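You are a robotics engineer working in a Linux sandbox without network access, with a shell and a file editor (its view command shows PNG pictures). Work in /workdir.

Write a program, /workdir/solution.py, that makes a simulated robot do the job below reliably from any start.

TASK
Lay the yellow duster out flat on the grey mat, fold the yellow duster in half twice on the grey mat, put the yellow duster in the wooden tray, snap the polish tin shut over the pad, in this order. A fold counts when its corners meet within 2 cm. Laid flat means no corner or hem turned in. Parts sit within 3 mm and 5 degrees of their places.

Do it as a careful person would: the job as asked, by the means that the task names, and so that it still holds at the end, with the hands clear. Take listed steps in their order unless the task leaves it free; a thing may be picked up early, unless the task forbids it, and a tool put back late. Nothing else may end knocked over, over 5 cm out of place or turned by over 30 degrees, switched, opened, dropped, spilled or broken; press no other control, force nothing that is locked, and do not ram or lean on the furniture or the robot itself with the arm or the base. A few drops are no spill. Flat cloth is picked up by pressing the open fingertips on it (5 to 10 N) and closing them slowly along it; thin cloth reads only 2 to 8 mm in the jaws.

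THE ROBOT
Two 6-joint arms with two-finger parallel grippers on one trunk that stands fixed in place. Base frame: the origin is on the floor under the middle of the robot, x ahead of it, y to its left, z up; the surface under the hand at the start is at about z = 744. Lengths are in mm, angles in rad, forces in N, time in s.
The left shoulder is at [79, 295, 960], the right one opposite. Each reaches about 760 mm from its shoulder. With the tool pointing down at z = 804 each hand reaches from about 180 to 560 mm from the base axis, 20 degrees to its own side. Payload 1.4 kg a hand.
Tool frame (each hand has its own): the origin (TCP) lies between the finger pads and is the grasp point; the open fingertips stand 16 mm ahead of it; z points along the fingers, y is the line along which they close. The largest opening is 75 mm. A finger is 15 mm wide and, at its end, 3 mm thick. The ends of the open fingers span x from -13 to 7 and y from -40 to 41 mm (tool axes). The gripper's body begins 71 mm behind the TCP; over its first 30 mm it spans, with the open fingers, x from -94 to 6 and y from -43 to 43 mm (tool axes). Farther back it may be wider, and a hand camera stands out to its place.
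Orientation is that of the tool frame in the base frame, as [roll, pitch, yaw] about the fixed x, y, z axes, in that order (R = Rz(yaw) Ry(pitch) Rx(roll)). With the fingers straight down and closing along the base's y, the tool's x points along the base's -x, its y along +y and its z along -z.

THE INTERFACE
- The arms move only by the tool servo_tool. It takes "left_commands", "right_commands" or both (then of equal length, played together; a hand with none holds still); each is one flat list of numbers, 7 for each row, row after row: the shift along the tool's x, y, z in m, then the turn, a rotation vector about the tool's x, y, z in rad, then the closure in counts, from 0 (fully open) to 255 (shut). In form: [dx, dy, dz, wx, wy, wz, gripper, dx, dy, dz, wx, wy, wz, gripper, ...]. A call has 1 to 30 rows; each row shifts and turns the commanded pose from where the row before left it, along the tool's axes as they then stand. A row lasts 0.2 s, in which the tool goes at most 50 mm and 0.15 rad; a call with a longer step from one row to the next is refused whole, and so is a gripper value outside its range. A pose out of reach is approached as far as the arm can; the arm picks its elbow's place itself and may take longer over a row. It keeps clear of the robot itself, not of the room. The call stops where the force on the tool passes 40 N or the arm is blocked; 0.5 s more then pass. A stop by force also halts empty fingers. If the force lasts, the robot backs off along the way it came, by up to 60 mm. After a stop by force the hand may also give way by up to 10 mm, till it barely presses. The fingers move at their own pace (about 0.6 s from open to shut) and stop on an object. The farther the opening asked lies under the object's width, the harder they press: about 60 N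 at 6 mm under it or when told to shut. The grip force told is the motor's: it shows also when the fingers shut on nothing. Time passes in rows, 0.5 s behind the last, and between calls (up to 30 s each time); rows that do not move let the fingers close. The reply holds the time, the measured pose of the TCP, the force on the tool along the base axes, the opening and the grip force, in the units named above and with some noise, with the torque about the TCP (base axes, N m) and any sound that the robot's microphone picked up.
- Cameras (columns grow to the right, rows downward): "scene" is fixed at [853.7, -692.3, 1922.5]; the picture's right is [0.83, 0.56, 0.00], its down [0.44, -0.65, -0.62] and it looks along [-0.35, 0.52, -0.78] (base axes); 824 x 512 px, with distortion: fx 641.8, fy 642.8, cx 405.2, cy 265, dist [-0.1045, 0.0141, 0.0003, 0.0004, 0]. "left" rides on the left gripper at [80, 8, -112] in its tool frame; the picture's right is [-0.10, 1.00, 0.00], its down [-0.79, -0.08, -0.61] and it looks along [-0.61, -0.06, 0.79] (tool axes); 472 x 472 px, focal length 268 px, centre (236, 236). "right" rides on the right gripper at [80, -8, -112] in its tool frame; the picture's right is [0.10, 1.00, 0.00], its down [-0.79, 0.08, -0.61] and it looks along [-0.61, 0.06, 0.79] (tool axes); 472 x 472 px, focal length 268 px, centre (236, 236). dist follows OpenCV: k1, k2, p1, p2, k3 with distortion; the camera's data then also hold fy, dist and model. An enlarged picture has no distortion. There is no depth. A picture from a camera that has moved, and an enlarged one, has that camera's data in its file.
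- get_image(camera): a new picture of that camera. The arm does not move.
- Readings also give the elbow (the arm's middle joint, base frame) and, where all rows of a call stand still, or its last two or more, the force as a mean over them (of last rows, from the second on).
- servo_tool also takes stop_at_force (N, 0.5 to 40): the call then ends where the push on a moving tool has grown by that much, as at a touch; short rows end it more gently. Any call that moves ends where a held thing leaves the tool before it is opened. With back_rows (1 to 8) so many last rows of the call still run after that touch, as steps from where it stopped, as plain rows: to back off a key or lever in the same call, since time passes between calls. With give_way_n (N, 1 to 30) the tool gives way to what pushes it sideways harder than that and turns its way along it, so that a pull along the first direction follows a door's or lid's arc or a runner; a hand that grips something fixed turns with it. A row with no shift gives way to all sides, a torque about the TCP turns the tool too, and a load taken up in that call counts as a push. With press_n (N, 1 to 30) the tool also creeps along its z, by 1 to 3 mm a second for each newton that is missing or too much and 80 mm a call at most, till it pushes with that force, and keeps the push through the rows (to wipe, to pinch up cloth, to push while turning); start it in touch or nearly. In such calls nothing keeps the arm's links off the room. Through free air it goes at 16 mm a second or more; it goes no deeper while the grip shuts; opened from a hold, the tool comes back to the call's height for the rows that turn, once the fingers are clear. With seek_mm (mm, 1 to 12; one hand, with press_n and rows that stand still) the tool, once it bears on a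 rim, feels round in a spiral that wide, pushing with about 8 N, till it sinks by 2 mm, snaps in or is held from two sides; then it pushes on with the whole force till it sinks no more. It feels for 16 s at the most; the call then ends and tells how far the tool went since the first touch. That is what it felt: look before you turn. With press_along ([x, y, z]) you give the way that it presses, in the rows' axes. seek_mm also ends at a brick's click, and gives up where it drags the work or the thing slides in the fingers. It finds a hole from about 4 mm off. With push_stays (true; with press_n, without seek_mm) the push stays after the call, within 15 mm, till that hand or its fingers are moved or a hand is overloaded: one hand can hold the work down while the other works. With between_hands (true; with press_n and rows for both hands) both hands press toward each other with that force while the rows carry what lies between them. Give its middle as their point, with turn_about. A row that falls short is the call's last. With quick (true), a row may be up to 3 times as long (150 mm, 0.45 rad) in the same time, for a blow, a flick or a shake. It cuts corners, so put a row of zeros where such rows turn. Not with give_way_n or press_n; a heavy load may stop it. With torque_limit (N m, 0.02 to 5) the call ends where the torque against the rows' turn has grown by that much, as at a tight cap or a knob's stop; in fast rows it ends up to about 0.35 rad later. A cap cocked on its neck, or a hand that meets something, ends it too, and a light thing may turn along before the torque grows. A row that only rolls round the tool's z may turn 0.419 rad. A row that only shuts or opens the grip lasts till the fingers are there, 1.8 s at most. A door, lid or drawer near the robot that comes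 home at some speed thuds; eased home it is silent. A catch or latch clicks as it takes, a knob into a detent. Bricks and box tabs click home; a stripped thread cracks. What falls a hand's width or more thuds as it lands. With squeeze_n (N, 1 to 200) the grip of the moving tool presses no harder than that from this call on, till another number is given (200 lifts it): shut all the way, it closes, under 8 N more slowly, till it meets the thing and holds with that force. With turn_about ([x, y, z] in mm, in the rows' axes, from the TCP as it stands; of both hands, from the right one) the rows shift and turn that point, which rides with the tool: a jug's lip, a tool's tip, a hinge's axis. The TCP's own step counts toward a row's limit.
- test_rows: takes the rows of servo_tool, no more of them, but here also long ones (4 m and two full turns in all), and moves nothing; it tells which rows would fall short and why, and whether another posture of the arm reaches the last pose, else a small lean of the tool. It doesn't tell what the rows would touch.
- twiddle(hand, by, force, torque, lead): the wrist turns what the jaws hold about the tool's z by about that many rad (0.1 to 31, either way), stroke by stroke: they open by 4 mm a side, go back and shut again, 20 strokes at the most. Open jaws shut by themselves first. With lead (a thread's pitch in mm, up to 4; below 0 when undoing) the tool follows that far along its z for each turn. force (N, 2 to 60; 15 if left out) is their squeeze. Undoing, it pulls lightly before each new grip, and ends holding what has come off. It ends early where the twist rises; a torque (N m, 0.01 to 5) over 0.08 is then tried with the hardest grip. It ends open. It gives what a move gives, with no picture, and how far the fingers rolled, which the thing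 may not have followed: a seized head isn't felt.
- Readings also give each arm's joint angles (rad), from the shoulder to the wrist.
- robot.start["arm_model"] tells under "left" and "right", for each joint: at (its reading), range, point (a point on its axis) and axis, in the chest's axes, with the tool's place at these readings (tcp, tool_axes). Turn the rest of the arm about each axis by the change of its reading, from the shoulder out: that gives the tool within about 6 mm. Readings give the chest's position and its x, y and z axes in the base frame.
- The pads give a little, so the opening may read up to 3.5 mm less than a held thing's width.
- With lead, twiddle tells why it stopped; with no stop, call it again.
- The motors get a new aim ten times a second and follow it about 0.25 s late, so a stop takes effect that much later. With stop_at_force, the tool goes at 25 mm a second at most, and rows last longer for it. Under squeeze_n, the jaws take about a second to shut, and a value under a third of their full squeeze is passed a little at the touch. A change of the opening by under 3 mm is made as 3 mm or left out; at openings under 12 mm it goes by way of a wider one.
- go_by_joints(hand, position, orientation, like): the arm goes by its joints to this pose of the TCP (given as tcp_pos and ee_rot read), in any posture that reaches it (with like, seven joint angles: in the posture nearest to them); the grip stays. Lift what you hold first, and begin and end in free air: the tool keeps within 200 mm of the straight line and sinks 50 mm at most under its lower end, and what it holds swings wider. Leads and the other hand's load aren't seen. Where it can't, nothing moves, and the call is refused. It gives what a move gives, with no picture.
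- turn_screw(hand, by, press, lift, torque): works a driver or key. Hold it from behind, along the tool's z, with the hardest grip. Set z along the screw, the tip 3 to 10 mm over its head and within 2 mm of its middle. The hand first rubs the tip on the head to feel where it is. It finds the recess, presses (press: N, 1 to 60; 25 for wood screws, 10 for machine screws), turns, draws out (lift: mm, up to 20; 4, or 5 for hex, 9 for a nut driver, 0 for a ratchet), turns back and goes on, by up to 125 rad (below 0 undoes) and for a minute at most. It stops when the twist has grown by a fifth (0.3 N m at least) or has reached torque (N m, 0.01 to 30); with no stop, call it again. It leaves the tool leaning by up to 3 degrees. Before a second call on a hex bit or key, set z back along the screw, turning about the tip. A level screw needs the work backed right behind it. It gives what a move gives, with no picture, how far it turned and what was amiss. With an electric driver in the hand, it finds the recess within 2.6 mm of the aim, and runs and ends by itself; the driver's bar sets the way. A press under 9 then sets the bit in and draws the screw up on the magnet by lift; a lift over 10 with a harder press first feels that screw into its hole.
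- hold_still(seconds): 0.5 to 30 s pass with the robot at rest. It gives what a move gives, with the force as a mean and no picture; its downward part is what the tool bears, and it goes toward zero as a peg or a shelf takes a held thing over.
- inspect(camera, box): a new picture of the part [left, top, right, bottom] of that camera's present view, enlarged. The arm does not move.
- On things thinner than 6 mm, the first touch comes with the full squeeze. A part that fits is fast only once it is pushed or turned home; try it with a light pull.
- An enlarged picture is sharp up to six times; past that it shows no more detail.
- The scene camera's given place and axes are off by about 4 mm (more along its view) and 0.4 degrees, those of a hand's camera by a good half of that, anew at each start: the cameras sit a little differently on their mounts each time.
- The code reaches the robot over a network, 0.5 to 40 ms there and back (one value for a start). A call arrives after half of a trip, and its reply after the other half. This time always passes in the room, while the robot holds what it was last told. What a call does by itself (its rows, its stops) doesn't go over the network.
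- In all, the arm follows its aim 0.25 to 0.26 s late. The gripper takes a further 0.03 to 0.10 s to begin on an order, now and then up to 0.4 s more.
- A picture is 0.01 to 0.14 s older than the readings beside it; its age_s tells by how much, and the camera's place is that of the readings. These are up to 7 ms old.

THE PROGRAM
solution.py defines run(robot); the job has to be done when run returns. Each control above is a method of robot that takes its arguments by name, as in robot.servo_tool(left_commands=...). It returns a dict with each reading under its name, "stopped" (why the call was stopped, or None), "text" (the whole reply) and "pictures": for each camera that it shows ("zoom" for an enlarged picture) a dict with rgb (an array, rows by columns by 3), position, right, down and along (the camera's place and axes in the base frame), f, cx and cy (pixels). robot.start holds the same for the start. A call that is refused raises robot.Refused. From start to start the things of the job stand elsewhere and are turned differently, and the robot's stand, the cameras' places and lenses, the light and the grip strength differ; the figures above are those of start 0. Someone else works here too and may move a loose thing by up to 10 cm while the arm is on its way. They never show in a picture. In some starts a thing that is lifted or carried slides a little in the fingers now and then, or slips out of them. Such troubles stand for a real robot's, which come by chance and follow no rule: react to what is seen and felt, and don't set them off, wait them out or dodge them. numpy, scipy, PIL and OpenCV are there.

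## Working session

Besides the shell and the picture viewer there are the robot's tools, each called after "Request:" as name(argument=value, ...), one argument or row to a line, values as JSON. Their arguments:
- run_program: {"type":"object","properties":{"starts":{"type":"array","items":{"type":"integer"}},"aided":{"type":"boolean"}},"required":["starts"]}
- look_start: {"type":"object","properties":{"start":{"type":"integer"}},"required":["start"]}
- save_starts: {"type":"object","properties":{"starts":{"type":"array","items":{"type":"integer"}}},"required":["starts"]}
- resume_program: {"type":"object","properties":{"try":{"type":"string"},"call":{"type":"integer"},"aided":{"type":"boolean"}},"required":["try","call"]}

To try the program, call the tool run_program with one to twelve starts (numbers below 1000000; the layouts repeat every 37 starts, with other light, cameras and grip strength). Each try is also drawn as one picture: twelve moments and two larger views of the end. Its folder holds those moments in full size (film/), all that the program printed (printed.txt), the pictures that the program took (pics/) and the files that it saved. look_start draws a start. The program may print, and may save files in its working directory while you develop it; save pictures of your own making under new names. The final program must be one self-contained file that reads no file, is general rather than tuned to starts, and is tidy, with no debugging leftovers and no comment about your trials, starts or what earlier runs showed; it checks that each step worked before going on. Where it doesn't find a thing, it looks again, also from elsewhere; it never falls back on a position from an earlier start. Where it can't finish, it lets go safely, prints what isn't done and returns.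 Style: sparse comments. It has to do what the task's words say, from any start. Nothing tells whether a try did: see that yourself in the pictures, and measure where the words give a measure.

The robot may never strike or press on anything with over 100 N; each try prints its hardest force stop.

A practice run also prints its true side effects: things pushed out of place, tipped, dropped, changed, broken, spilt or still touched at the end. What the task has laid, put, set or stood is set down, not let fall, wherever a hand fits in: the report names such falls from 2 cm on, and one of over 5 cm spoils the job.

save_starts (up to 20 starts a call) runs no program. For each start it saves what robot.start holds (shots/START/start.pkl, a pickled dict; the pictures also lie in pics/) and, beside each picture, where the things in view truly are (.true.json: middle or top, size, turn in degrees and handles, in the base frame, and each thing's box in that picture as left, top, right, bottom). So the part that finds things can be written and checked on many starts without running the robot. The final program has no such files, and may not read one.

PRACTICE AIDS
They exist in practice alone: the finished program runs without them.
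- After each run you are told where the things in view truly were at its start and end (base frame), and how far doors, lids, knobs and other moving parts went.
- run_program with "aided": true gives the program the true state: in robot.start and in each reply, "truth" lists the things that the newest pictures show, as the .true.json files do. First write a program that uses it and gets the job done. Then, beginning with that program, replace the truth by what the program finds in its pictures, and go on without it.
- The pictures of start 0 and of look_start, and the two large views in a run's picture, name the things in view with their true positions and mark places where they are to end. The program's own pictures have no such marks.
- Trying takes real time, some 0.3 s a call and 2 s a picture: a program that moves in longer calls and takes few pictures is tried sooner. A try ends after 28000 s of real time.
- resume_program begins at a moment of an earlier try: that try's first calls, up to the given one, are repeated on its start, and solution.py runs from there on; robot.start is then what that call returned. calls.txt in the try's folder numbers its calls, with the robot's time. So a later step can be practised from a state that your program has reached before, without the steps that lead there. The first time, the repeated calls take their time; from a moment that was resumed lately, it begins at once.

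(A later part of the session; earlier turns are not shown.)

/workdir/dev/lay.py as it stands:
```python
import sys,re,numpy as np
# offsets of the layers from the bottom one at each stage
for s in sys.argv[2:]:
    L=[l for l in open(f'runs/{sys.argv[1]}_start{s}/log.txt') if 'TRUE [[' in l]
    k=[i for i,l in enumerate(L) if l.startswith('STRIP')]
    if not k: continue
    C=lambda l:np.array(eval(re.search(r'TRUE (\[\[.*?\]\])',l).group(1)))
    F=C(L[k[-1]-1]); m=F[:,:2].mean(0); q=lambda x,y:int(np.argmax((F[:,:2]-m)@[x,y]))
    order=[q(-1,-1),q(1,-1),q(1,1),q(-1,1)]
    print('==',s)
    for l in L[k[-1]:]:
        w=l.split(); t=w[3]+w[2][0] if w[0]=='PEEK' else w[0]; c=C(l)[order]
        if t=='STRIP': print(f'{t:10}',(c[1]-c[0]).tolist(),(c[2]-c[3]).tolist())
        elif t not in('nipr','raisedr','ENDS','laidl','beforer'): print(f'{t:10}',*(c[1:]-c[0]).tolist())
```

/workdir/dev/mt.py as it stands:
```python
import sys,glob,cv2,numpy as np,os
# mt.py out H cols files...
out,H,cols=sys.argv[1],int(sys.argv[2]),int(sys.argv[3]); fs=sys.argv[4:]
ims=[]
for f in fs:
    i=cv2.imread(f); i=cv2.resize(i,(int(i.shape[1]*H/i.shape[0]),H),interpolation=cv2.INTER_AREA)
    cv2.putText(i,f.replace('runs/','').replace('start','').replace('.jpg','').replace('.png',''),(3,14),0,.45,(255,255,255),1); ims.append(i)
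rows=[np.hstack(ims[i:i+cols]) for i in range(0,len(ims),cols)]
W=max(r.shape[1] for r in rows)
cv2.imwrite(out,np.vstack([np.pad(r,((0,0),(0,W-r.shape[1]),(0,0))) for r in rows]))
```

```bash
cd /workdir; for s in 0 2 5 19 29 22; do echo == $s; grep -n -E "gather|NIP right|peel|raised|PEEK nip|ENDS" runs/050_start$s/log.txt | tail -14 | cut -c1-230; done; ls runs/050_start2 | head -80 | tr '\n' ' '; cat dev/debug.py
```

```text
== 0
211:   gather 10.7 lead 0.0 lag -5.68 slope 12.39 outer 0.74
213:   gather 2.8 lead 0.0 lag -4.15 slope 12.11 outer -0.25
225:   gather 31.4 lead 4.0 lag 3.93 slope 6.1 outer 0.91
227:   gather 22.9 lead 6.75 lag 5.53 slope 6.3 outer 1.3
229:   gather 11.3 lead 10.0 lag -15.46 slope 10.56 outer 2.37
231:   gather 2.8 lead 0.0 lag -13.44 slope 12.92 outer -0.89
232:NIP right => 2.8 at [500.6 -32.9] err [ 0.6 -0.1 -0.8] att [ 1.  -8.5  6.5]
235:PEEK 27 right raised peel 0.00 TRUE [[491, -99, 798], [501, -100, 790], [503, -383, 745], [503, -378, 751]] pairs [13. 13.  8.  8.] all 289 top 802.0
240:ENDS guessed [ 337.7 -144.9  513.2 -150.3] seen [ 346.5 -156.9  520.8 -160.5] TRUE [[501, 14, 925], [510, 23, 922], [516, -158, 745], [515, -153, 751]] pairs [13. 13.  8.  8.] all 253 top 925.0
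244:ENDS shift [ 7.7 -0.2] TRUE [[505, -65, 817], [515, -57, 814], [516, -158, 745], [515, -153, 751]] pairs [13. 13.  8.  8.] all 122 top 817.0
288:   gather 34.9 lead 4.0 lag 1.15 slope 4.84 outer -0.62
290:   gather 23.3 lead 4.81 lag -3.68 slope 6.76 outer -0.33
292:   gather 12.7 lead 2.23 lag -0.01 slope 10.24 outer 0.32
294:   gather 3.2 lead 2.23 lag -5.3 slope 12.25 outer 0.37
== 2
238:   gather 11.6 lead 6.71 lag -15.75 slope 13.21 outer 0.57
240:   gather 2.4 lead 0.0 lag -18.73 slope 15.2 outer 0.39
252:   gather 31.4 lead 4.0 lag 3.06 slope 7.11 outer 0.96
254:   gather 22.0 lead 6.14 lag 6.32 slope 7.19 outer 1.03
256:   gather 14.2 lead 10.0 lag -13.67 slope 10.81 outer 1.64
258:   gather 1.8 lead 0.43 lag -9.29 slope 12.23 outer -1.69
259:NIP right => 1.8 at [489.2 -15.1] err [ 0.  -1.4 -2.1] att [ 1.5 -8.5  9.8]
262:PEEK 28 right raised peel 0.02 TRUE [[511, -356, 752], [508, -359, 748], [513, -42, 745], [496, -80, 800]] pairs [ 6.  6. 69. 69.] all 317 top 800.0
267:ENDS guessed [ 343.3 -150.6  515.5 -145.5] seen [ 357.  -177.9  534.9 -157.3] TRUE [[535, -151, 750], [527, -153, 747], [324, 68, 758], [507, 23, 929]] pairs [  9.   9. 254. 251.] all 304 top 929.0
271:ENDS shift [-3.1 -0. ] TRUE [[535, -151, 750], [527, -153, 747], [346, 60, 745], [531, -52, 818]] pairs [  9.   9. 228. 120.] all 283 top 819.0
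314:   gather 35.2 lead 4.0 lag -1.23 slope 5.08 outer -0.82
316:   gather 23.2 lead 3.14 lag -1.69 slope 6.49 outer -0.48
318:   gather 11.6 lead 1.96 lag 1.81 slope 10.42 outer -0.61
320:   gather 4.0 lead 3.22 lag -3.76 slope 11.33 outer 0.03
== 5
264:   gather 14.2 lead 0.0 lag -6.8 slope 11.97 outer 0.52
266:   gather 2.0 lead 0.0 lag -5.92 slope 12.7 outer 0.66
278:   gather 30.7 lead 4.0 lag 2.92 slope 6.89 outer 1.07
280:   gather 19.8 lead 6.05 lag 8.07 slope 6.73 outer 1.37
282:   gather 13.2 lead 10.0 lag -10.68 slope 10.47 outer 1.83
284:   gather 5.9 lead 2.52 lag -15.3 slope 12.85 outer 0.41
286:NIP right => 5.9 at [465.2 -12.2] err [ 0.2  0.1 -2.5] att [ 0.7 -5.7  7.5]
289:PEEK 30 right raised peel 0.00 TRUE [[481, -73, 759], [459, -96, 807], [474, -364, 754], [473, -368, 745]] pairs [58. 58. 10. 10.] all 295 top 807.0
294:ENDS guessed [ 309.  -148.6  480.8 -150. ] seen [ 320.9 -177.8  496.3 -171.8] TRUE [[316, 93, 757], [467, -4, 928], [494, -177, 753], [493, -167, 745]] pairs [248. 246.  13.  13.] all 323 top 928.0
298:ENDS shift [ 1.2 -0. ] TRUE [[295, 60, 764], [474, -91, 822], [494, -177, 753], [493, -167, 745]] pairs [241. 110.  13.  13.] all 310 top 822.0
343:   gather 35.3 lead 4.0 lag -2.52 slope 5.29 outer -0.65
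345:   gather 25.1 lead 2.24 lag -3.29 slope 7.04 outer -0.42
347:   gather 13.2 lead 0.0 lag 0.01 slope 10.45 outer -0.45
349:   gather 6.6 lead 0.01 lag -1.42 slope 11.22 outer -0.14
== 19
254:   gather 11.2 lead 0.0 lag -7.86 slope 13.06 outer 1.41
256:   gather 1.8 lead 0.0 lag -4.45 slope 12.43 outer -1.47
268:   gather 31.2 lead 4.0 lag 4.03 slope 4.08 outer 0.41
270:   gather 20.0 lead 6.82 lag 1.23 slope 5.82 outer 0.56
272:   gather 13.0 lead 7.68 lag -6.06 slope 8.07 outer 0.0
274:   gather 1.8 lead 3.44 lag -6.84 slope 8.72 outer 0.92
275:NIP right => 1.8 at [541.5  17.8] err [-0.3  0.4  3.8] att [  3.7 -25.5   8.3]
278:PEEK 29 right raised peel 0.00 TRUE [[562, -29, 745], [547, -322, 745], [553, -316, 747], [540, -50, 799]] pairs [62.  9.  9. 62.] all 293 top 799.0
283:ENDS guessed [ 390.  -147.6  560.2 -148.4] seen [ 395.3 -174.9  566.4 -169. ] TRUE [[374, 65, 752], [558, -159, 745], [563, -156, 746], [555, 35, 926]] pairs [253.   6.   6. 253.] all 291 top 926.0
287:ENDS shift [ 4.3 -0. ] TRUE [[380, 54, 745], [558, -159, 745], [563, -156, 746], [555, -63, 810]] pairs [220.   6.   6. 113.] all 279 top 810.0
329:   gather 34.6 lead 4.0 lag -0.22 slope 5.01 outer -0.76
331:   gather 24.2 lead 3.85 lag -2.46 slope 6.44 outer -0.69
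333:   gather 13.0 lead 2.12 lag -1.66 slope 10.59 outer -0.41
335:   gather 4.2 lead 0.96 lag 0.87 slope 11.03 outer -1.65
== 29
240:   gather 12.6 lead 0.45 lag -5.9 slope 12.0 outer 1.53
242:   gather 1.9 lead 0.0 lag -3.84 slope 12.18 outer -0.41
254:   gather 31.0 lead 4.0 lag 4.72 slope 5.92 outer 0.84
256:   gather 22.9 lead 7.3 lag 5.6 slope 6.09 outer 0.97
258:   gather 11.4 lead 10.0 lag -9.23 slope 9.84 outer 0.91
260:   gather 1.8 lead 3.54 lag -18.64 slope 13.67 outer 0.8
261:NIP right => 1.8 at [468.5 -10.6] err [ 0.4  0.4 -1. ] att [ 0.8 -5.7  8.2]
264:PEEK 28 right raised peel 0.00 TRUE [[494, -364, 749], [490, -367, 745], [499, -53, 745], [479, -93, 804]] pairs [ 6.  6. 74. 74.] all 314 top 804.0
269:ENDS guessed [ 322.1 -146.   492.  -148.1] seen [ 325.3 -146.   502.6 -186.7] TRUE [[507, -195, 748], [502, -192, 745], [322, 32, 745], [489, 0, 930]] pairs [  7.   7. 251. 251.] all 293 top 930.0
273:ENDS shift [ 3. -0.] TRUE [[507, -195, 747], [502, -192, 745], [327, 39, 745], [499, -93, 815]] pairs [  6.   6. 228. 121.] all 295 top 816.0
319:   gather 34.9 lead 4.0 lag 3.05 slope 4.28 outer 0.05
321:   gather 23.8 lead 6.14 lag 0.95 slope 5.5 outer 0.27
323:   gather 11.5 lead 6.8 lag -0.07 slope 9.36 outer 1.32
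325:   gather 3.1 lead 6.76 lag -1.64 slope 10.19 outer 1.41
== 22
287:NIP right => 1.8 at [460.2  29.5] err [ 0.3 -0.9 -0.1] att [ 1.4 -8.5  9.1]
290:PEEK 30 right raised peel 0.68 TRUE [[461, -40, 792], [475, -306, 749], [473, -318, 745], [470, 23, 745]] pairs [79. 13. 13. 79.] all 341 top 799.0
300:   gather 30.4 lead 4.0 lag 4.83 slope 5.85 outer 1.11
302:   gather 21.3 lead 7.38 lag 8.57 slope 5.78 outer 1.23
304:   gather 12.2 lead 10.0 lag -8.23 slope 9.02 outer 2.11
306:   gather 1.8 lead 4.24 lag -20.35 slope 13.63 outer 1.75
307:NIP right => 1.8 at [454.4  11.5] err [-1.5 -1.  -0.5] att [ 0.9 -5.7  9.1]
310:PEEK 33 right raised peel 0.00 TRUE [[440, -61, 809], [475, -305, 749], [473, -318, 745], [474, -9, 745]] pairs [89. 14. 14. 89.] all 309 top 809.0
315:ENDS guessed [ 308.9 -148.2  483.8 -147.4] seen [ 293.5 -182.5  471.5 -184.3] TRUE [[449, -17, 929], [464, -169, 747], [462, -181, 745], [280, 56, 745]] pairs [238.  12.  12. 260.] all 299 top 929.0
319:ENDS shift [8.8 0.1] TRUE [[448, -94, 824], [464, -169, 747], [462, -181, 745], [273, 48, 746]] pairs [109.  12.  12. 238.] all 297 top 824.0
365:   gather 34.3 lead 4.0 lag -0.7 slope 4.86 outer -0.8
367:   gather 23.1 lead 3.51 lag -1.89 slope 6.84 outer -0.63
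369:   gather 11.2 lead 2.19 lag -2.4 slope 11.31 outer -0.85
371:   gather 2.1 lead 0.51 lag -0.2 slope 11.14 outer -1.35
calib.txt calls.txt film film.png log.txt o01.pkl o02.pkl o04.pkl o05.pkl o07.pkl o08.pkl o09.pkl o10.pkl o12.pkl o13.pkl o15.pkl o17.pkl o18.pkl o19.pkl o20.pkl o22.pkl o23.pkl o24.pkl o25.pkl o26.pkl o29.pkl o30.pkl o32.pkl o37.pkl o39.pkl o43.pkl pics pl14.jpg pl40.jpg pl41.jpg pl42.jpg pr16.jpg pr27.jpg pr28.jpg pr31.jpg pr33.jpg pr34.jpg pr35.jpg pr36.jpg printed.txt solution.py v01.jpg v02.jpg v03.jpg v04.jpg v05.jpg v06.jpg v07.jpg v08.jpg v09.jpg v10.jpg v11.jpg v12.jpg v13.jpg v15.jpg v17.jpg v18.jpg v19.jpg v20.jpg v21.jpg v22.jpg v23.jpg v24.jpg v25.jpg v26.jpg v29.jpg v30.jpg v32.jpg v37.jpg v38.jpg v39.jpg v43.jpg # ---- dev hooks
import time as _t, pickle as _p
np.set_printoptions(linewidth=220,suppress=True,precision=1)
_LOG=open('log.txt','w'); _S={'n':0,'truth':None,'img':0,'t0':_t.time(),'time':0}
def note(*a): print(*[round(x,2) if isinstance(x,float) else x for x in a],file=_LOG,flush=True)
LIMIT=[700,2400]
class Watchdog(BaseException): pass
class Spy:
    def __init__(s,r): s.r=r; s.start=r.start; s.Refused=r.Refused; _S['truth']=r.start.get('truth')
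    def __getattr__(s,name):
        f=getattr(s.r,name)
        def call(**k):
            if _S['n']>LIMIT[0] or _t.time()-_S['t0']>LIMIT[1]: raise Watchdog()
            t=_t.time(); r=f(**k); _S['n']+=1
            if r.get('truth'): _S['truth']=r['truth']
            if 'time_s' in r:
                _S['time']=r['time_s']
                extra=[l for l in r['text'].split('\n') if l and not l.startswith(('left_','right_','chest','time_s','left joints','right joints','taken'))]
                hs=[h for h in HANDS if h+'_commands' in k] or [k.get('hand','left')]
                note(f"  #{_S['n']} {name} t={r['time_s']} w={_t.time()-_S['t0']:.0f}",len(k.get(hs[0]+'_commands',[]))//7,{a:b for a,b in k.items() if 'commands' not in a and a!='press_along'} or '',*[f"{h[0]}{np.round(r[h+'_tcp_pos']).astype(int).tolist()} F{np.round(r[h+'_contact_force']).astype(int).tolist()} g{r[h+'_finger_gap']}" for h in hs],*extra)
            return r
        return call
def true(name):
    return next((x for x in (_S['truth'] or []) if x['name']==name and 'centre' in x),None)
def show(bench,o,marks=(),tag=''):
    g=Grid(Frame(bench.mat.world((0,40)),bench.mat.yaw+np.pi/2),350,1.4); L=g.level(MAT_Z+2)[::-1,:][::1,::-1][:, :]
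    L=g.level(MAT_Z+2)[:,::-1]
    def px(p):
        q=(g.frame.local(p)-g.ticks[0])/g.cell; return (int(round(len(g.ticks)-1-q[0])),int(round(q[1])))
    im=np.zeros(L.shape,np.float32); done=np.zeros(L.shape[:2],bool)
    for v in o.views[::-1]:
        c=np.dstack([v.sample(v.rgb[...,i],L) for i in (2,1,0)]); ok=(v.sample(~v.hidden|v.yellow(),L)>.5)&~done
        im[ok]=c[ok]; done|=ok
    im=np.ascontiguousarray(np.clip(np.nan_to_num(im)*1.3,0,255).astype(np.uint8))
    for p,s in zip(o.rim,o.sure): cv2.circle(im,px(p),0,(0,255,0) if s else (0,0,255))
    d=true('yellow duster'); _S['img']+=1; s=f"{_S['img']} #{_S['n']} t={_S['time']:.0f} A={o.area/SIDE**2:.2f}"
    if d:
        for i,c in enumerate(d['own_corners']):
            cv2.circle(im,px(c),3,(255,0,255),-1); cv2.putText(im,f'{i}:{c[2]-744:.0f}',px(c),0,.45,(255,255,255),1)
        note('VIEW',s,'corners',np.array(d['own_corners']).astype(int).tolist(),'open',d['lies_open'],'top',d['top_z']); s+=f" open={d['lies_open']}"
    else: note('VIEW',s)
    for h in HANDS: cv2.drawMarker(im,px(bench.rig.tip(h)),(255,255,0),cv2.MARKER_CROSS,10,1)
    for m in marks: cv2.drawMarker(im,px(m),(0,0,255),cv2.MARKER_TILTED_CROSS,10,1)
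    cv2.putText(im,s+' '+tag,(4,im.shape[0]-8),0,.55,(255,255,255),1)
    cv2.imwrite(f"v{_S['img']:02d}.jpg",im)
    _p.dump(dict(rim=o.rim,sure=o.sure,mask=np.packbits(o.mask),shape=o.mask.shape,mat=(bench.mat.origin,bench.mat.yaw),truth=d),open(f"o{_S['img']:02d}.pkl",'wb'))
def snap(b,name,hand=None):
    rig=b.rig; _S['img']+=1
    if hand: v=rig.look(hand)
    else:
        P=[rig.tip(h)+d for h in HANDS if b.hands.holds(h) for d in (vec(0,0,80),vec(0,0,-100))]+[at(b.bench.mat.world((x,y)),744) for x in (-200,100) for y in (220,-120)]
        v=rig.zoom_on(P)
    cv2.imwrite(f"v{_S['img']:02d}.jpg",cv2.putText(v.rgb[...,::-1].copy(),name,(4,40),0,.7,(255,255,255),1))
    d=true('yellow duster')
    if d: note('SNAP',_S['img'],name,'corners',np.array(d['own_corners']).astype(int).tolist(),'open',d['lies_open'],'top',d['top_z'],*[rig.tip(h) for h in HANDS])
def run(robot):
    import traceback
    try: main(Spy(robot))
    except (Exception,Watchdog): note(traceback.format_exc()); print(traceback.format_exc().strip().split('\n')[-1])
def dump(views,tip,*a):
    d=true('yellow duster'); C=np.array(d['own_corners']) if d else np.zeros((0,3)); ims=[]
    for v in views:
        im=v.rgb[...,::-1].copy()
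        cv2.drawMarker(im,tuple(int(x) for x in v.project(tip)),(0,0,255),cv2.MARKER_TILTED_CROSS,12,1)
        for i,c in enumerate(C): cv2.putText(im,str(i),tuple(int(x) for x in np.clip(v.project(c),-99,9999)),0,.6,(255,0,255),2)
        ims.append(cv2.resize(im,(int(im.shape[1]*472/im.shape[0]),472)))
    _S['img']+=1; cv2.imwrite(f"v{_S['img']:02d}.jpg",np.hstack(ims))
    note('TIP',_S['img'],tip,*a,'corners',C.astype(int).tolist(),'err',C[C[:,2].argmin()]-tip if len(C) else '')
def ready(robot,cls=None):
    b=(cls or Bench)(robot); rig=b.rig; key=str(np.round(rig.scene.position,1).tolist())
    _r.seed(key+str(robot.start.get('time_s',0))+str(_t.time()))
    if key in CALIB and robot.start.get('time_s',0)>1:
        c=CALIB[key]; rig.errors={h:np.array(c[h]) for h in HANDS}; rig.scene_error=np.array(c['scene']); b.usual=dict(rig.errors); rig.mat=b.mat=Frame(*c['mat']); b.work=Frame((0,0),b.mat.yaw)
    else: b.find_mat(); b.calibrate()
    open('calib.txt','w').write(repr({key:dict({h:rig.errors[h].tolist() for h in HANDS},scene=rig.scene_error.tolist(),mat=(b.mat.origin.tolist(),b.mat.yaw),work=(b.work.origin.tolist(),b.work.yaw))}))
    return b
import random as _r
def variant(name,options):
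    v=_r.choice(options); note('VARIANT',name,v); return v
def measure():
    d=true('yellow duster')
    if not d: return ''
    C=np.array(d['own_corners']); D=np.linalg.norm(C[:,None]-C,axis=2)+1e4*np.eye(4)
    return f"TRUE {C.astype(int).tolist()} pairs {np.sort(D,1)[:,0].round()} all {D[D<1e4].max():.0f} top {d['top_z']}"
def keep(t,tag,view):
    _S['img']+=1
    _p.dump(dict(tag=tag,rgb=view.rgb,position=view.position,axes=view.axes,focal=view.focal,centre=view.centre,dist=view.dist,hidden=view.hidden,truth=_S['truth'],pose=t.rig.pose(LEFT),gap=t.rig.gap(LEFT),mat=t.bench.mat.origin),open(f"k{_S['img']:02d}.pkl",'wb'))
    cv2.imwrite(f"k{_S['img']:02d}.jpg",view.rgb[...,::-1])
def fault(s): note('FAULT',s)
def peek(rig,hand,tag,point=None,half=75):
    tip,R=rig.pose(hand); p=tip if point is None else point
    eye=vec(80,8 if hand==LEFT else -8,-112)-TIP; s=1 if hand==LEFT else -1
    ax=np.array([[-.1*s,1,0],[-.79,-.08*s,-.61],[-.61,-.06*s,.79]]); l=ax@((p-tip)@R-eye); c=236+268*l[:2]/l[2]
    c=np.clip(c,half,472-half)
    im=rig.picture(hand,[c[0]-half,c[1]-half,c[0]+half,c[1]+half])['rgb'][...,::-1].copy(); _S['img']+=1
    cv2.imwrite(f"p{hand[0]}{_S['img']:02d}.jpg",cv2.putText(im,tag,(4,70),0,1.2,(255,255,255),2))
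    note('PEEK',_S['img'],hand,tag,tip,rig.gap(hand),rig.force(hand),measure())
def closeup(b,o):
    v=b.rig.zoom_on([at(p,750) for p in o.rim[::5]]); _S['img']+=1
    cv2.imwrite(f"v{_S['img']:02d}.jpg",v.rgb[...,::-1]); note('SNAP',_S['img'],'closeup')

def lidstate(R,name='polish tin lid'):
    l,t=true(name),true('polish tin')
    if not(l and t): return 'none'
    d=np.subtract(l['centre'],t['centre'])
    return f"TRUE off {(d[:2]@R[:2,:2]).round(1).tolist()} z {l['centre'][2]} tilt {l['tilt']} tin {t['centre']} {t['tilt']}"
def zoomed(t,tag,point,radius):
    rig=t.rig; tip,R=rig.pose(LEFT); eye=vec(80,8,-112)-TIP
    ax=np.array([[-.1,1,0],[-.79,-.08,-.61],[-.61,-.06,.79]]); l=ax@((point-tip)@R-eye); c=236+268*l[:2]/l[2]; h=268*radius/l[2]*1.1
    c=np.clip(c,h,472-h); keep(t,'z'+tag,rig.look(LEFT,[c[0]-h,c[1]-h,c[0]+h,c[1]+h]))
def released(b,tag):
    b.rig.picture(SCENE,[0,0,824,512]) if 0 else b.rig.picture(SCENE)
    d=true('yellow duster')
    if not d: return
    C=np.array(d['own_corners'])
    if tag=='before':
        _S['held']=[int(np.argmin(np.linalg.norm(C-b.rig.tip(h),axis=1))) for h in HANDS]
        _S['dist']=[int(norm(C[i]-b.rig.tip(h))) for i,h in zip(_S['held'],HANDS)]; _S['C']=C
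    else: note('RELEASED dist',_S['dist'],'z',[int(C[i,2]-744) for i in _S['held']],'moved',[(C[i]-_S['C'][i])[:2].astype(int).tolist() for i in _S['held']])
def flatness(d,o):
    s=Rectangle(o,d.bench.work); return 'lengths',s.lengths,'dent',float(s.dent),'area',float(o.area/SIDE**2),'yaw',s.yaw*57.3,measure()
def marked(view,spots,tag):
    im=view.rgb[...,::-1].copy(); P=view.project(spots[[0,0,-1,-1],[0,-1,-1,0]]).round().astype(np.int32); cv2.polylines(im,[P],True,(0,0,255)); _S['img']+=1
    cv2.imwrite(f"pr{_S['img']:02d}.jpg",cv2.putText(im,tag,(4,70),0,1.2,(255,255,255),2)); note('PEEK',_S['img'],'right raised',tag,measure())
```

```bash
cd /workdir; python3 dev/mt.py view/a.jpg 400 4 runs/050_start2/pr27.jpg runs/050_start2/pr28.jpg runs/050_start5/pr29.jpg runs/050_start5/pr30.jpg runs/050_start19/pr28.jpg runs/050_start19/pr29.jpg runs/050_start29/pr27.jpg runs/050_start29/pr28.jpg runs/050_start0/pr26.jpg runs/050_start0/pr27.jpg runs/050_start22/pr29.jpg runs/050_start22/pr30.jpg
```

```text
(no output)
```

View /workdir/view/a.jpg

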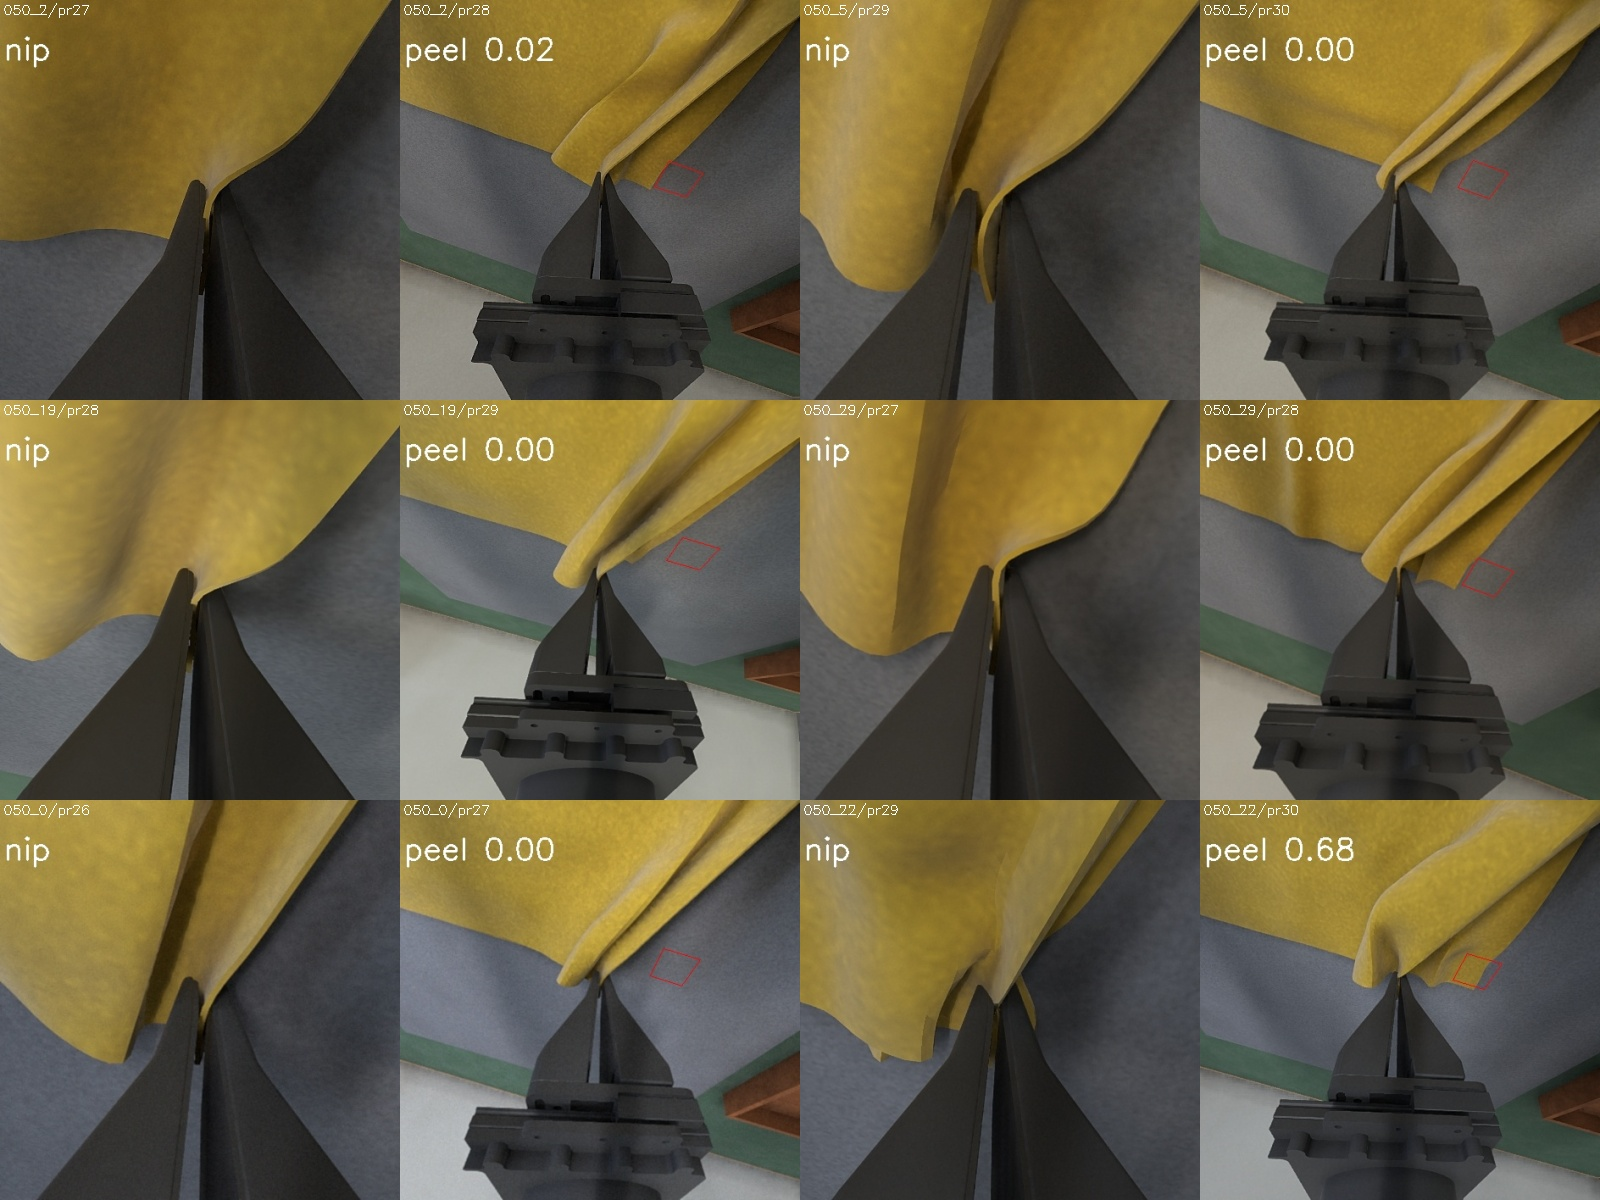

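```bash
cd /workdir; python3 dev/lay.py 050 0 4 9 10 | cut -c1-200; for s in 0 4 10; do ls runs/050_start$s/pl* | tail -3; done | xargs python3 dev/mt.py view/a.jpg 500 3; tail -42 runs/050_start10/log.txt | cut -c1-200
```

```text
== 0
STRIP      [0, 4, 6] [2, 0, 5]
laidr      [0, 6, 7] [-9, 20, 24] [0, 28, 20]
pinnedr    [0, 5, 5] [-11, 19, 23] [-1, 27, 19]
freedr     [0, 4, 5] [-6, 12, 9] [-1, 19, 10]
afterr     [1, 1, 4] [-4, 11, 4] [1, 11, 6]
unpinnedr  [1, 1, 4] [-4, 11, 4] [1, 11, 6]
PACK       [1, 1, 4] [-4, 11, 4] [1, 11, 6]
nipl       [1, 0, 4] [-3, 10, 4] [2, 12, 6]
liftedl    [0, 0, 4] [-4, 10, 4] [0, 15, 7]
downl      [1, 1, 6] [8, 19, 4] [15, 30, 5]
STOWED     [1, 1, 6] [8, 18, 4] [15, 29, 5]
== 4
STRIP      [0, -1, 1] [-10, -19, 21]
laidr      [-1, -1, 2] [-8, 7, 27] [-4, 20, 17]
pinnedr    [-1, -1, 2] [-7, 7, 28] [-4, 21, 19]
freedr     [-1, -1, 2] [0, 1, 3] [-7, 13, 16]
afterr     [0, -1, 1] [0, -2, 3] [-3, 6, 10]
unpinnedr  [0, -1, 1] [0, -2, 3] [-4, 6, 10]
PACK       [0, -1, 1] [0, -2, 3] [-4, 6, 10]
nipl       [-1, -1, 1] [-1, -2, 3] [-2, 12, 10]
liftedl    [-1, -2, 1] [-1, -2, 3] [-3, 13, 9]
downl      [0, 4, 2] [1, 6, 3] [3, 22, 9]
STOWED     [0, 4, 2] [1, 5, 3] [3, 22, 9]
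== 9
STRIP      [4, -3, 2] [-8, -10, 11]
laidr      [5, 0, 4] [-23, 14, 21] [-20, 17, 21]
pinnedr    [5, 0, 4] [-25, 13, 22] [-23, 16, 21]
freedr     [6, 1, 4] [-25, 6, 10] [-19, 10, 11]
afterr     [4, -1, 3] [-25, 4, 6] [-18, 6, 7]
unpinnedr  [4, -1, 3] [-25, 4, 7] [-19, 6, 7]
PACK       [4, -1, 3] [-25, 4, 7] [-19, 6, 7]
nipl       [4, -1, 2] [-25, 5, 8] [-19, 11, 7]
liftedl    [4, -1, 2] [-26, 5, 10] [-14, 23, 6]
downl      [4, 0, 3] [-19, 21, 9] [2, 45, 3]
STOWED     [4, 0, 3] [-19, 21, 9] [2, 44, 4]
== 10
STRIP      [0, 2, 11] [0, -2, 5]
laidr      [0, 3, 11] [1, 23, 24] [-1, 32, 17]
pinnedr    [0, 3, 11] [0, 24, 24] [-1, 32, 18]
freedr     [1, 2, 6] [2, 12, 4] [2, 15, 5]
afterr     [0, -2, 2] [1, 5, 3] [0, 6, 5]
unpinnedr  [0, -2, 2] [1, 5, 3] [1, 7, 5]
PACK       [0, -2, 2] [1, 5, 3] [1, 7, 5]
nipl       [0, -2, 2] [2, 5, 3] [1, 12, 5]
liftedl    [0, 0, 2] [1, 7, 3] [0, 14, 5]
downl      [1, 5, 3] [0, 12, 5] [3, 25, 5]
STOWED     [1, 4, 3] [0, 12, 5] [3, 24, 5]
IRON [  1.6 -70.    0.1] [0.9 0.1 4.4] [ 1.   2.1 21.5] [-0.  -0.2  0. ]
  #251 servo_tool t=320.3 w=634 2  r[485, -206, 818] F[0, 0, 0] g4.5
PEEK 37 right after [ 487.9 -198.2  798.6] 4.5 [ 0.1  0.1 -0.3] TRUE [[500, -175, 750], [501, -176, 748], [500, -183, 747], [500, -181, 745]] pairs [2. 2. 3. 3.] all 9 top 759.0
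  #253 servo_tool t=322.4 w=638 7  l[451, -14, 833] F[-2, 2, 0] g2.0
PEEK 38 right unpinned [ 488.  -198.2  798.8] 4.5 [-0.2 -0.4 -0.5] TRUE [[501, -174, 750], [501, -176, 748], [500, -183, 747], [500, -181, 745]] pairs [3. 3. 3. 3.] all 10 top 758.0
  #255 servo_tool t=324.8 w=640 9  r[324, -327, 1055] F[1, 1, 1] g74.8
  #256 servo_tool t=326.8 w=641 7  l[315, -45, 1019] F[1, -2, 0] g74.5
  sighted left 81 [-1.2 -0.9 -0.2] [ 0.2 -0.2  0. ]
VIEW 39 #257 t=327 A=0.27 corners [[501, -174, 750], [501, -176, 748], [500, -183, 747], [500, -181, 745]] open 0.26 top 758.0
PACK lengths [179.8 179.2 178.3 181.6] dent 6.31 strip was [356.7 169.8 353.9 170.2] TRUE [[501, -174, 750], [501, -176, 748], [500, -183, 747], [500, -181, 745]] pairs [3. 3. 3. 3.] all 10 top 758.0
SNAP 40 closeup
  #259 servo_tool t=329.3 w=644 7  l[351, 192, 1050] F[0, 0, 1] g74.5
  sighted left 52 [0.7 1.9 0.7] [ 0.1 -0.2  0.2]
TRAY [457.4 169.7] [242.7 242.2 242.2 241.7] 4.93 {'name': 'wooden tray', 'centre': [460.0, 170.0, 755.0], 'size': [240.0, 240.0, 30.0], 'yaw': -90.0, 'tilt': 0, 'foot_top_z': [740.0, 770.0]}
  #262 servo_tool t=332.2 w=647 10  l[399, -14, 833] F[0, 0, 1] g74.5
  sighted left 25 [0.6 1.5 0.1] [0.1 0.  0.1]
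VIEW 41 #264 t=332 A=0.26 corners [[501, -174, 750], [501, -176, 748], [500, -183, 747], [500, -181, 745]] open 0.26 top 758.0
  #265 servo_tool t=333.7 w=649 2  l[406, -14, 791] F[0, 0, 1] g45.6
  #266 servo_tool t=334.6 w=650 1  l[403, -13, 766] F[-1, 1, 0] g45.6
  #267 servo_tool t=336.2 w=654 5 {'press_n': 8} l[402, -14, 762] F[-1, 1, 7] g45.6
  #268 servo_tool t=337.6 w=659 4 {'press_n': 8} l[401, -17, 762] F[-2, 4, 9] g34.7
   gather 34.7 lead 4.0 lag 2.03 slope 4.52 outer -0.55
  #269 servo_tool t=338.9 w=664 4 {'press_n': 8} l[401, -27, 762] F[1, 4, 8] g24.1
   gather 24.1 lead 5.42 lag -3.18 slope 6.39 outer -0.27
  #270 servo_tool t=340.4 w=669 4 {'press_n': 8} l[402, -30, 764] F[2, -1, 3] g11.8 stopped in row 4 (left hand): the held thing left the tool; the commanded pose is now the measured one
   gather 11.8 lead 3.19 lag -1.49 slope 10.45 outer -0.37
  #271 servo_tool t=341.8 w=672 4 {'press_n': 8} l[404, -35, 764] F[-1, 3, 8] g3.6
   gather 3.6 lead 2.15 lag -2.84 slope 11.84 outer 0.47
NIP left => 3.6 at [408.  -18.3] err [-1.1 -0.7  0.8] att [ 0.2 -2.9  3. ]
PEEK 42 left nip [409.2 -42.8 746.1] 3.6 [-0.7  2.6  7.5] TRUE [[502, -168, 750], [503, -175, 748], [501, -182, 747], [501, -180, 745]] pairs [7. 6. 3. 3.] all 14 top 780.0
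  #273 servo_tool t=342.8 w=675 2  l[401, -34, 802] F[0, 0, 0] g3.4
PEEK 43 left lifted [405.6 -41.2 784.6] 3.4 [ 0.  -0.2 -0.1] TRUE [[502, -161, 750], [503, -168, 748], [502, -175, 747], [502, -175, 745]] pairs [7. 7. 2. 2.] all 15 top 801.0
TRAY [499.3 157.3] [271.1 159.6 270.7 157.1] 5.51 {'name': 'wooden tray', 'centre': [460.0, 170.0, 755.0], 'size': [240.0, 240.0, 30.0], 'yaw': -90.0, 'tilt': 0, 'foot_top_z': [740.0, 770.0]}
  #276 servo_tool t=346.3 w=687 14  l[455, 242, 779] F[1, -1, 0] g3.4
PEEK 44 left down [457.1 241.7 761.4] 3.4 [ 1.1 -0.6 -0.2] TRUE [[553, 114, 752], [550, 101, 752], [551, 94, 750], [550, 89, 747]] pairs [13.  7.  6.  6.] all 26 top 786.0
  #278 servo_tool t=347.5 w=690 3  l[454, 250, 778] F[2, 1, -1] g30.2
  #279 servo_tool t=348.5 w=691 2  l[455, 250, 858] F[1, -1, -2] g30.2
  #280 servo_tool t=350.2 w=692 6  l[376, 183, 1028] F[1, 0, 0] g74.8
  sighted left 50 [-0.3  0.9  0.6] [-0.  -0.1 -0. ]
VIEW 45 #281 t=350 A=0.29 corners [[553, 113, 752], [550, 101, 752], [551, 93, 750], [550, 89, 747]] open 0.26 top 769.0
TRAY [458.4 169.7] [242.1 244.  242.2 244. ] 4.97 {'name': 'wooden tray', 'centre': [460.0, 170.0, 755.0], 'size': [240.0, 240.0, 30.0], 'yaw': -90.0, 'tilt': 0, 'foot_top_z': [740.0, 770.0]}
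STOWED lengths [182.8 189.3 182.1 188.8] dent 8.59 reach [-92.1 -95.3] [102.8 102.6] TRUE [[553, 113, 752], [550, 101, 752], [551, 93, 750], [550, 89, 747]] pairs [12.  8.  5.  5.] all 25 top 769.0
```

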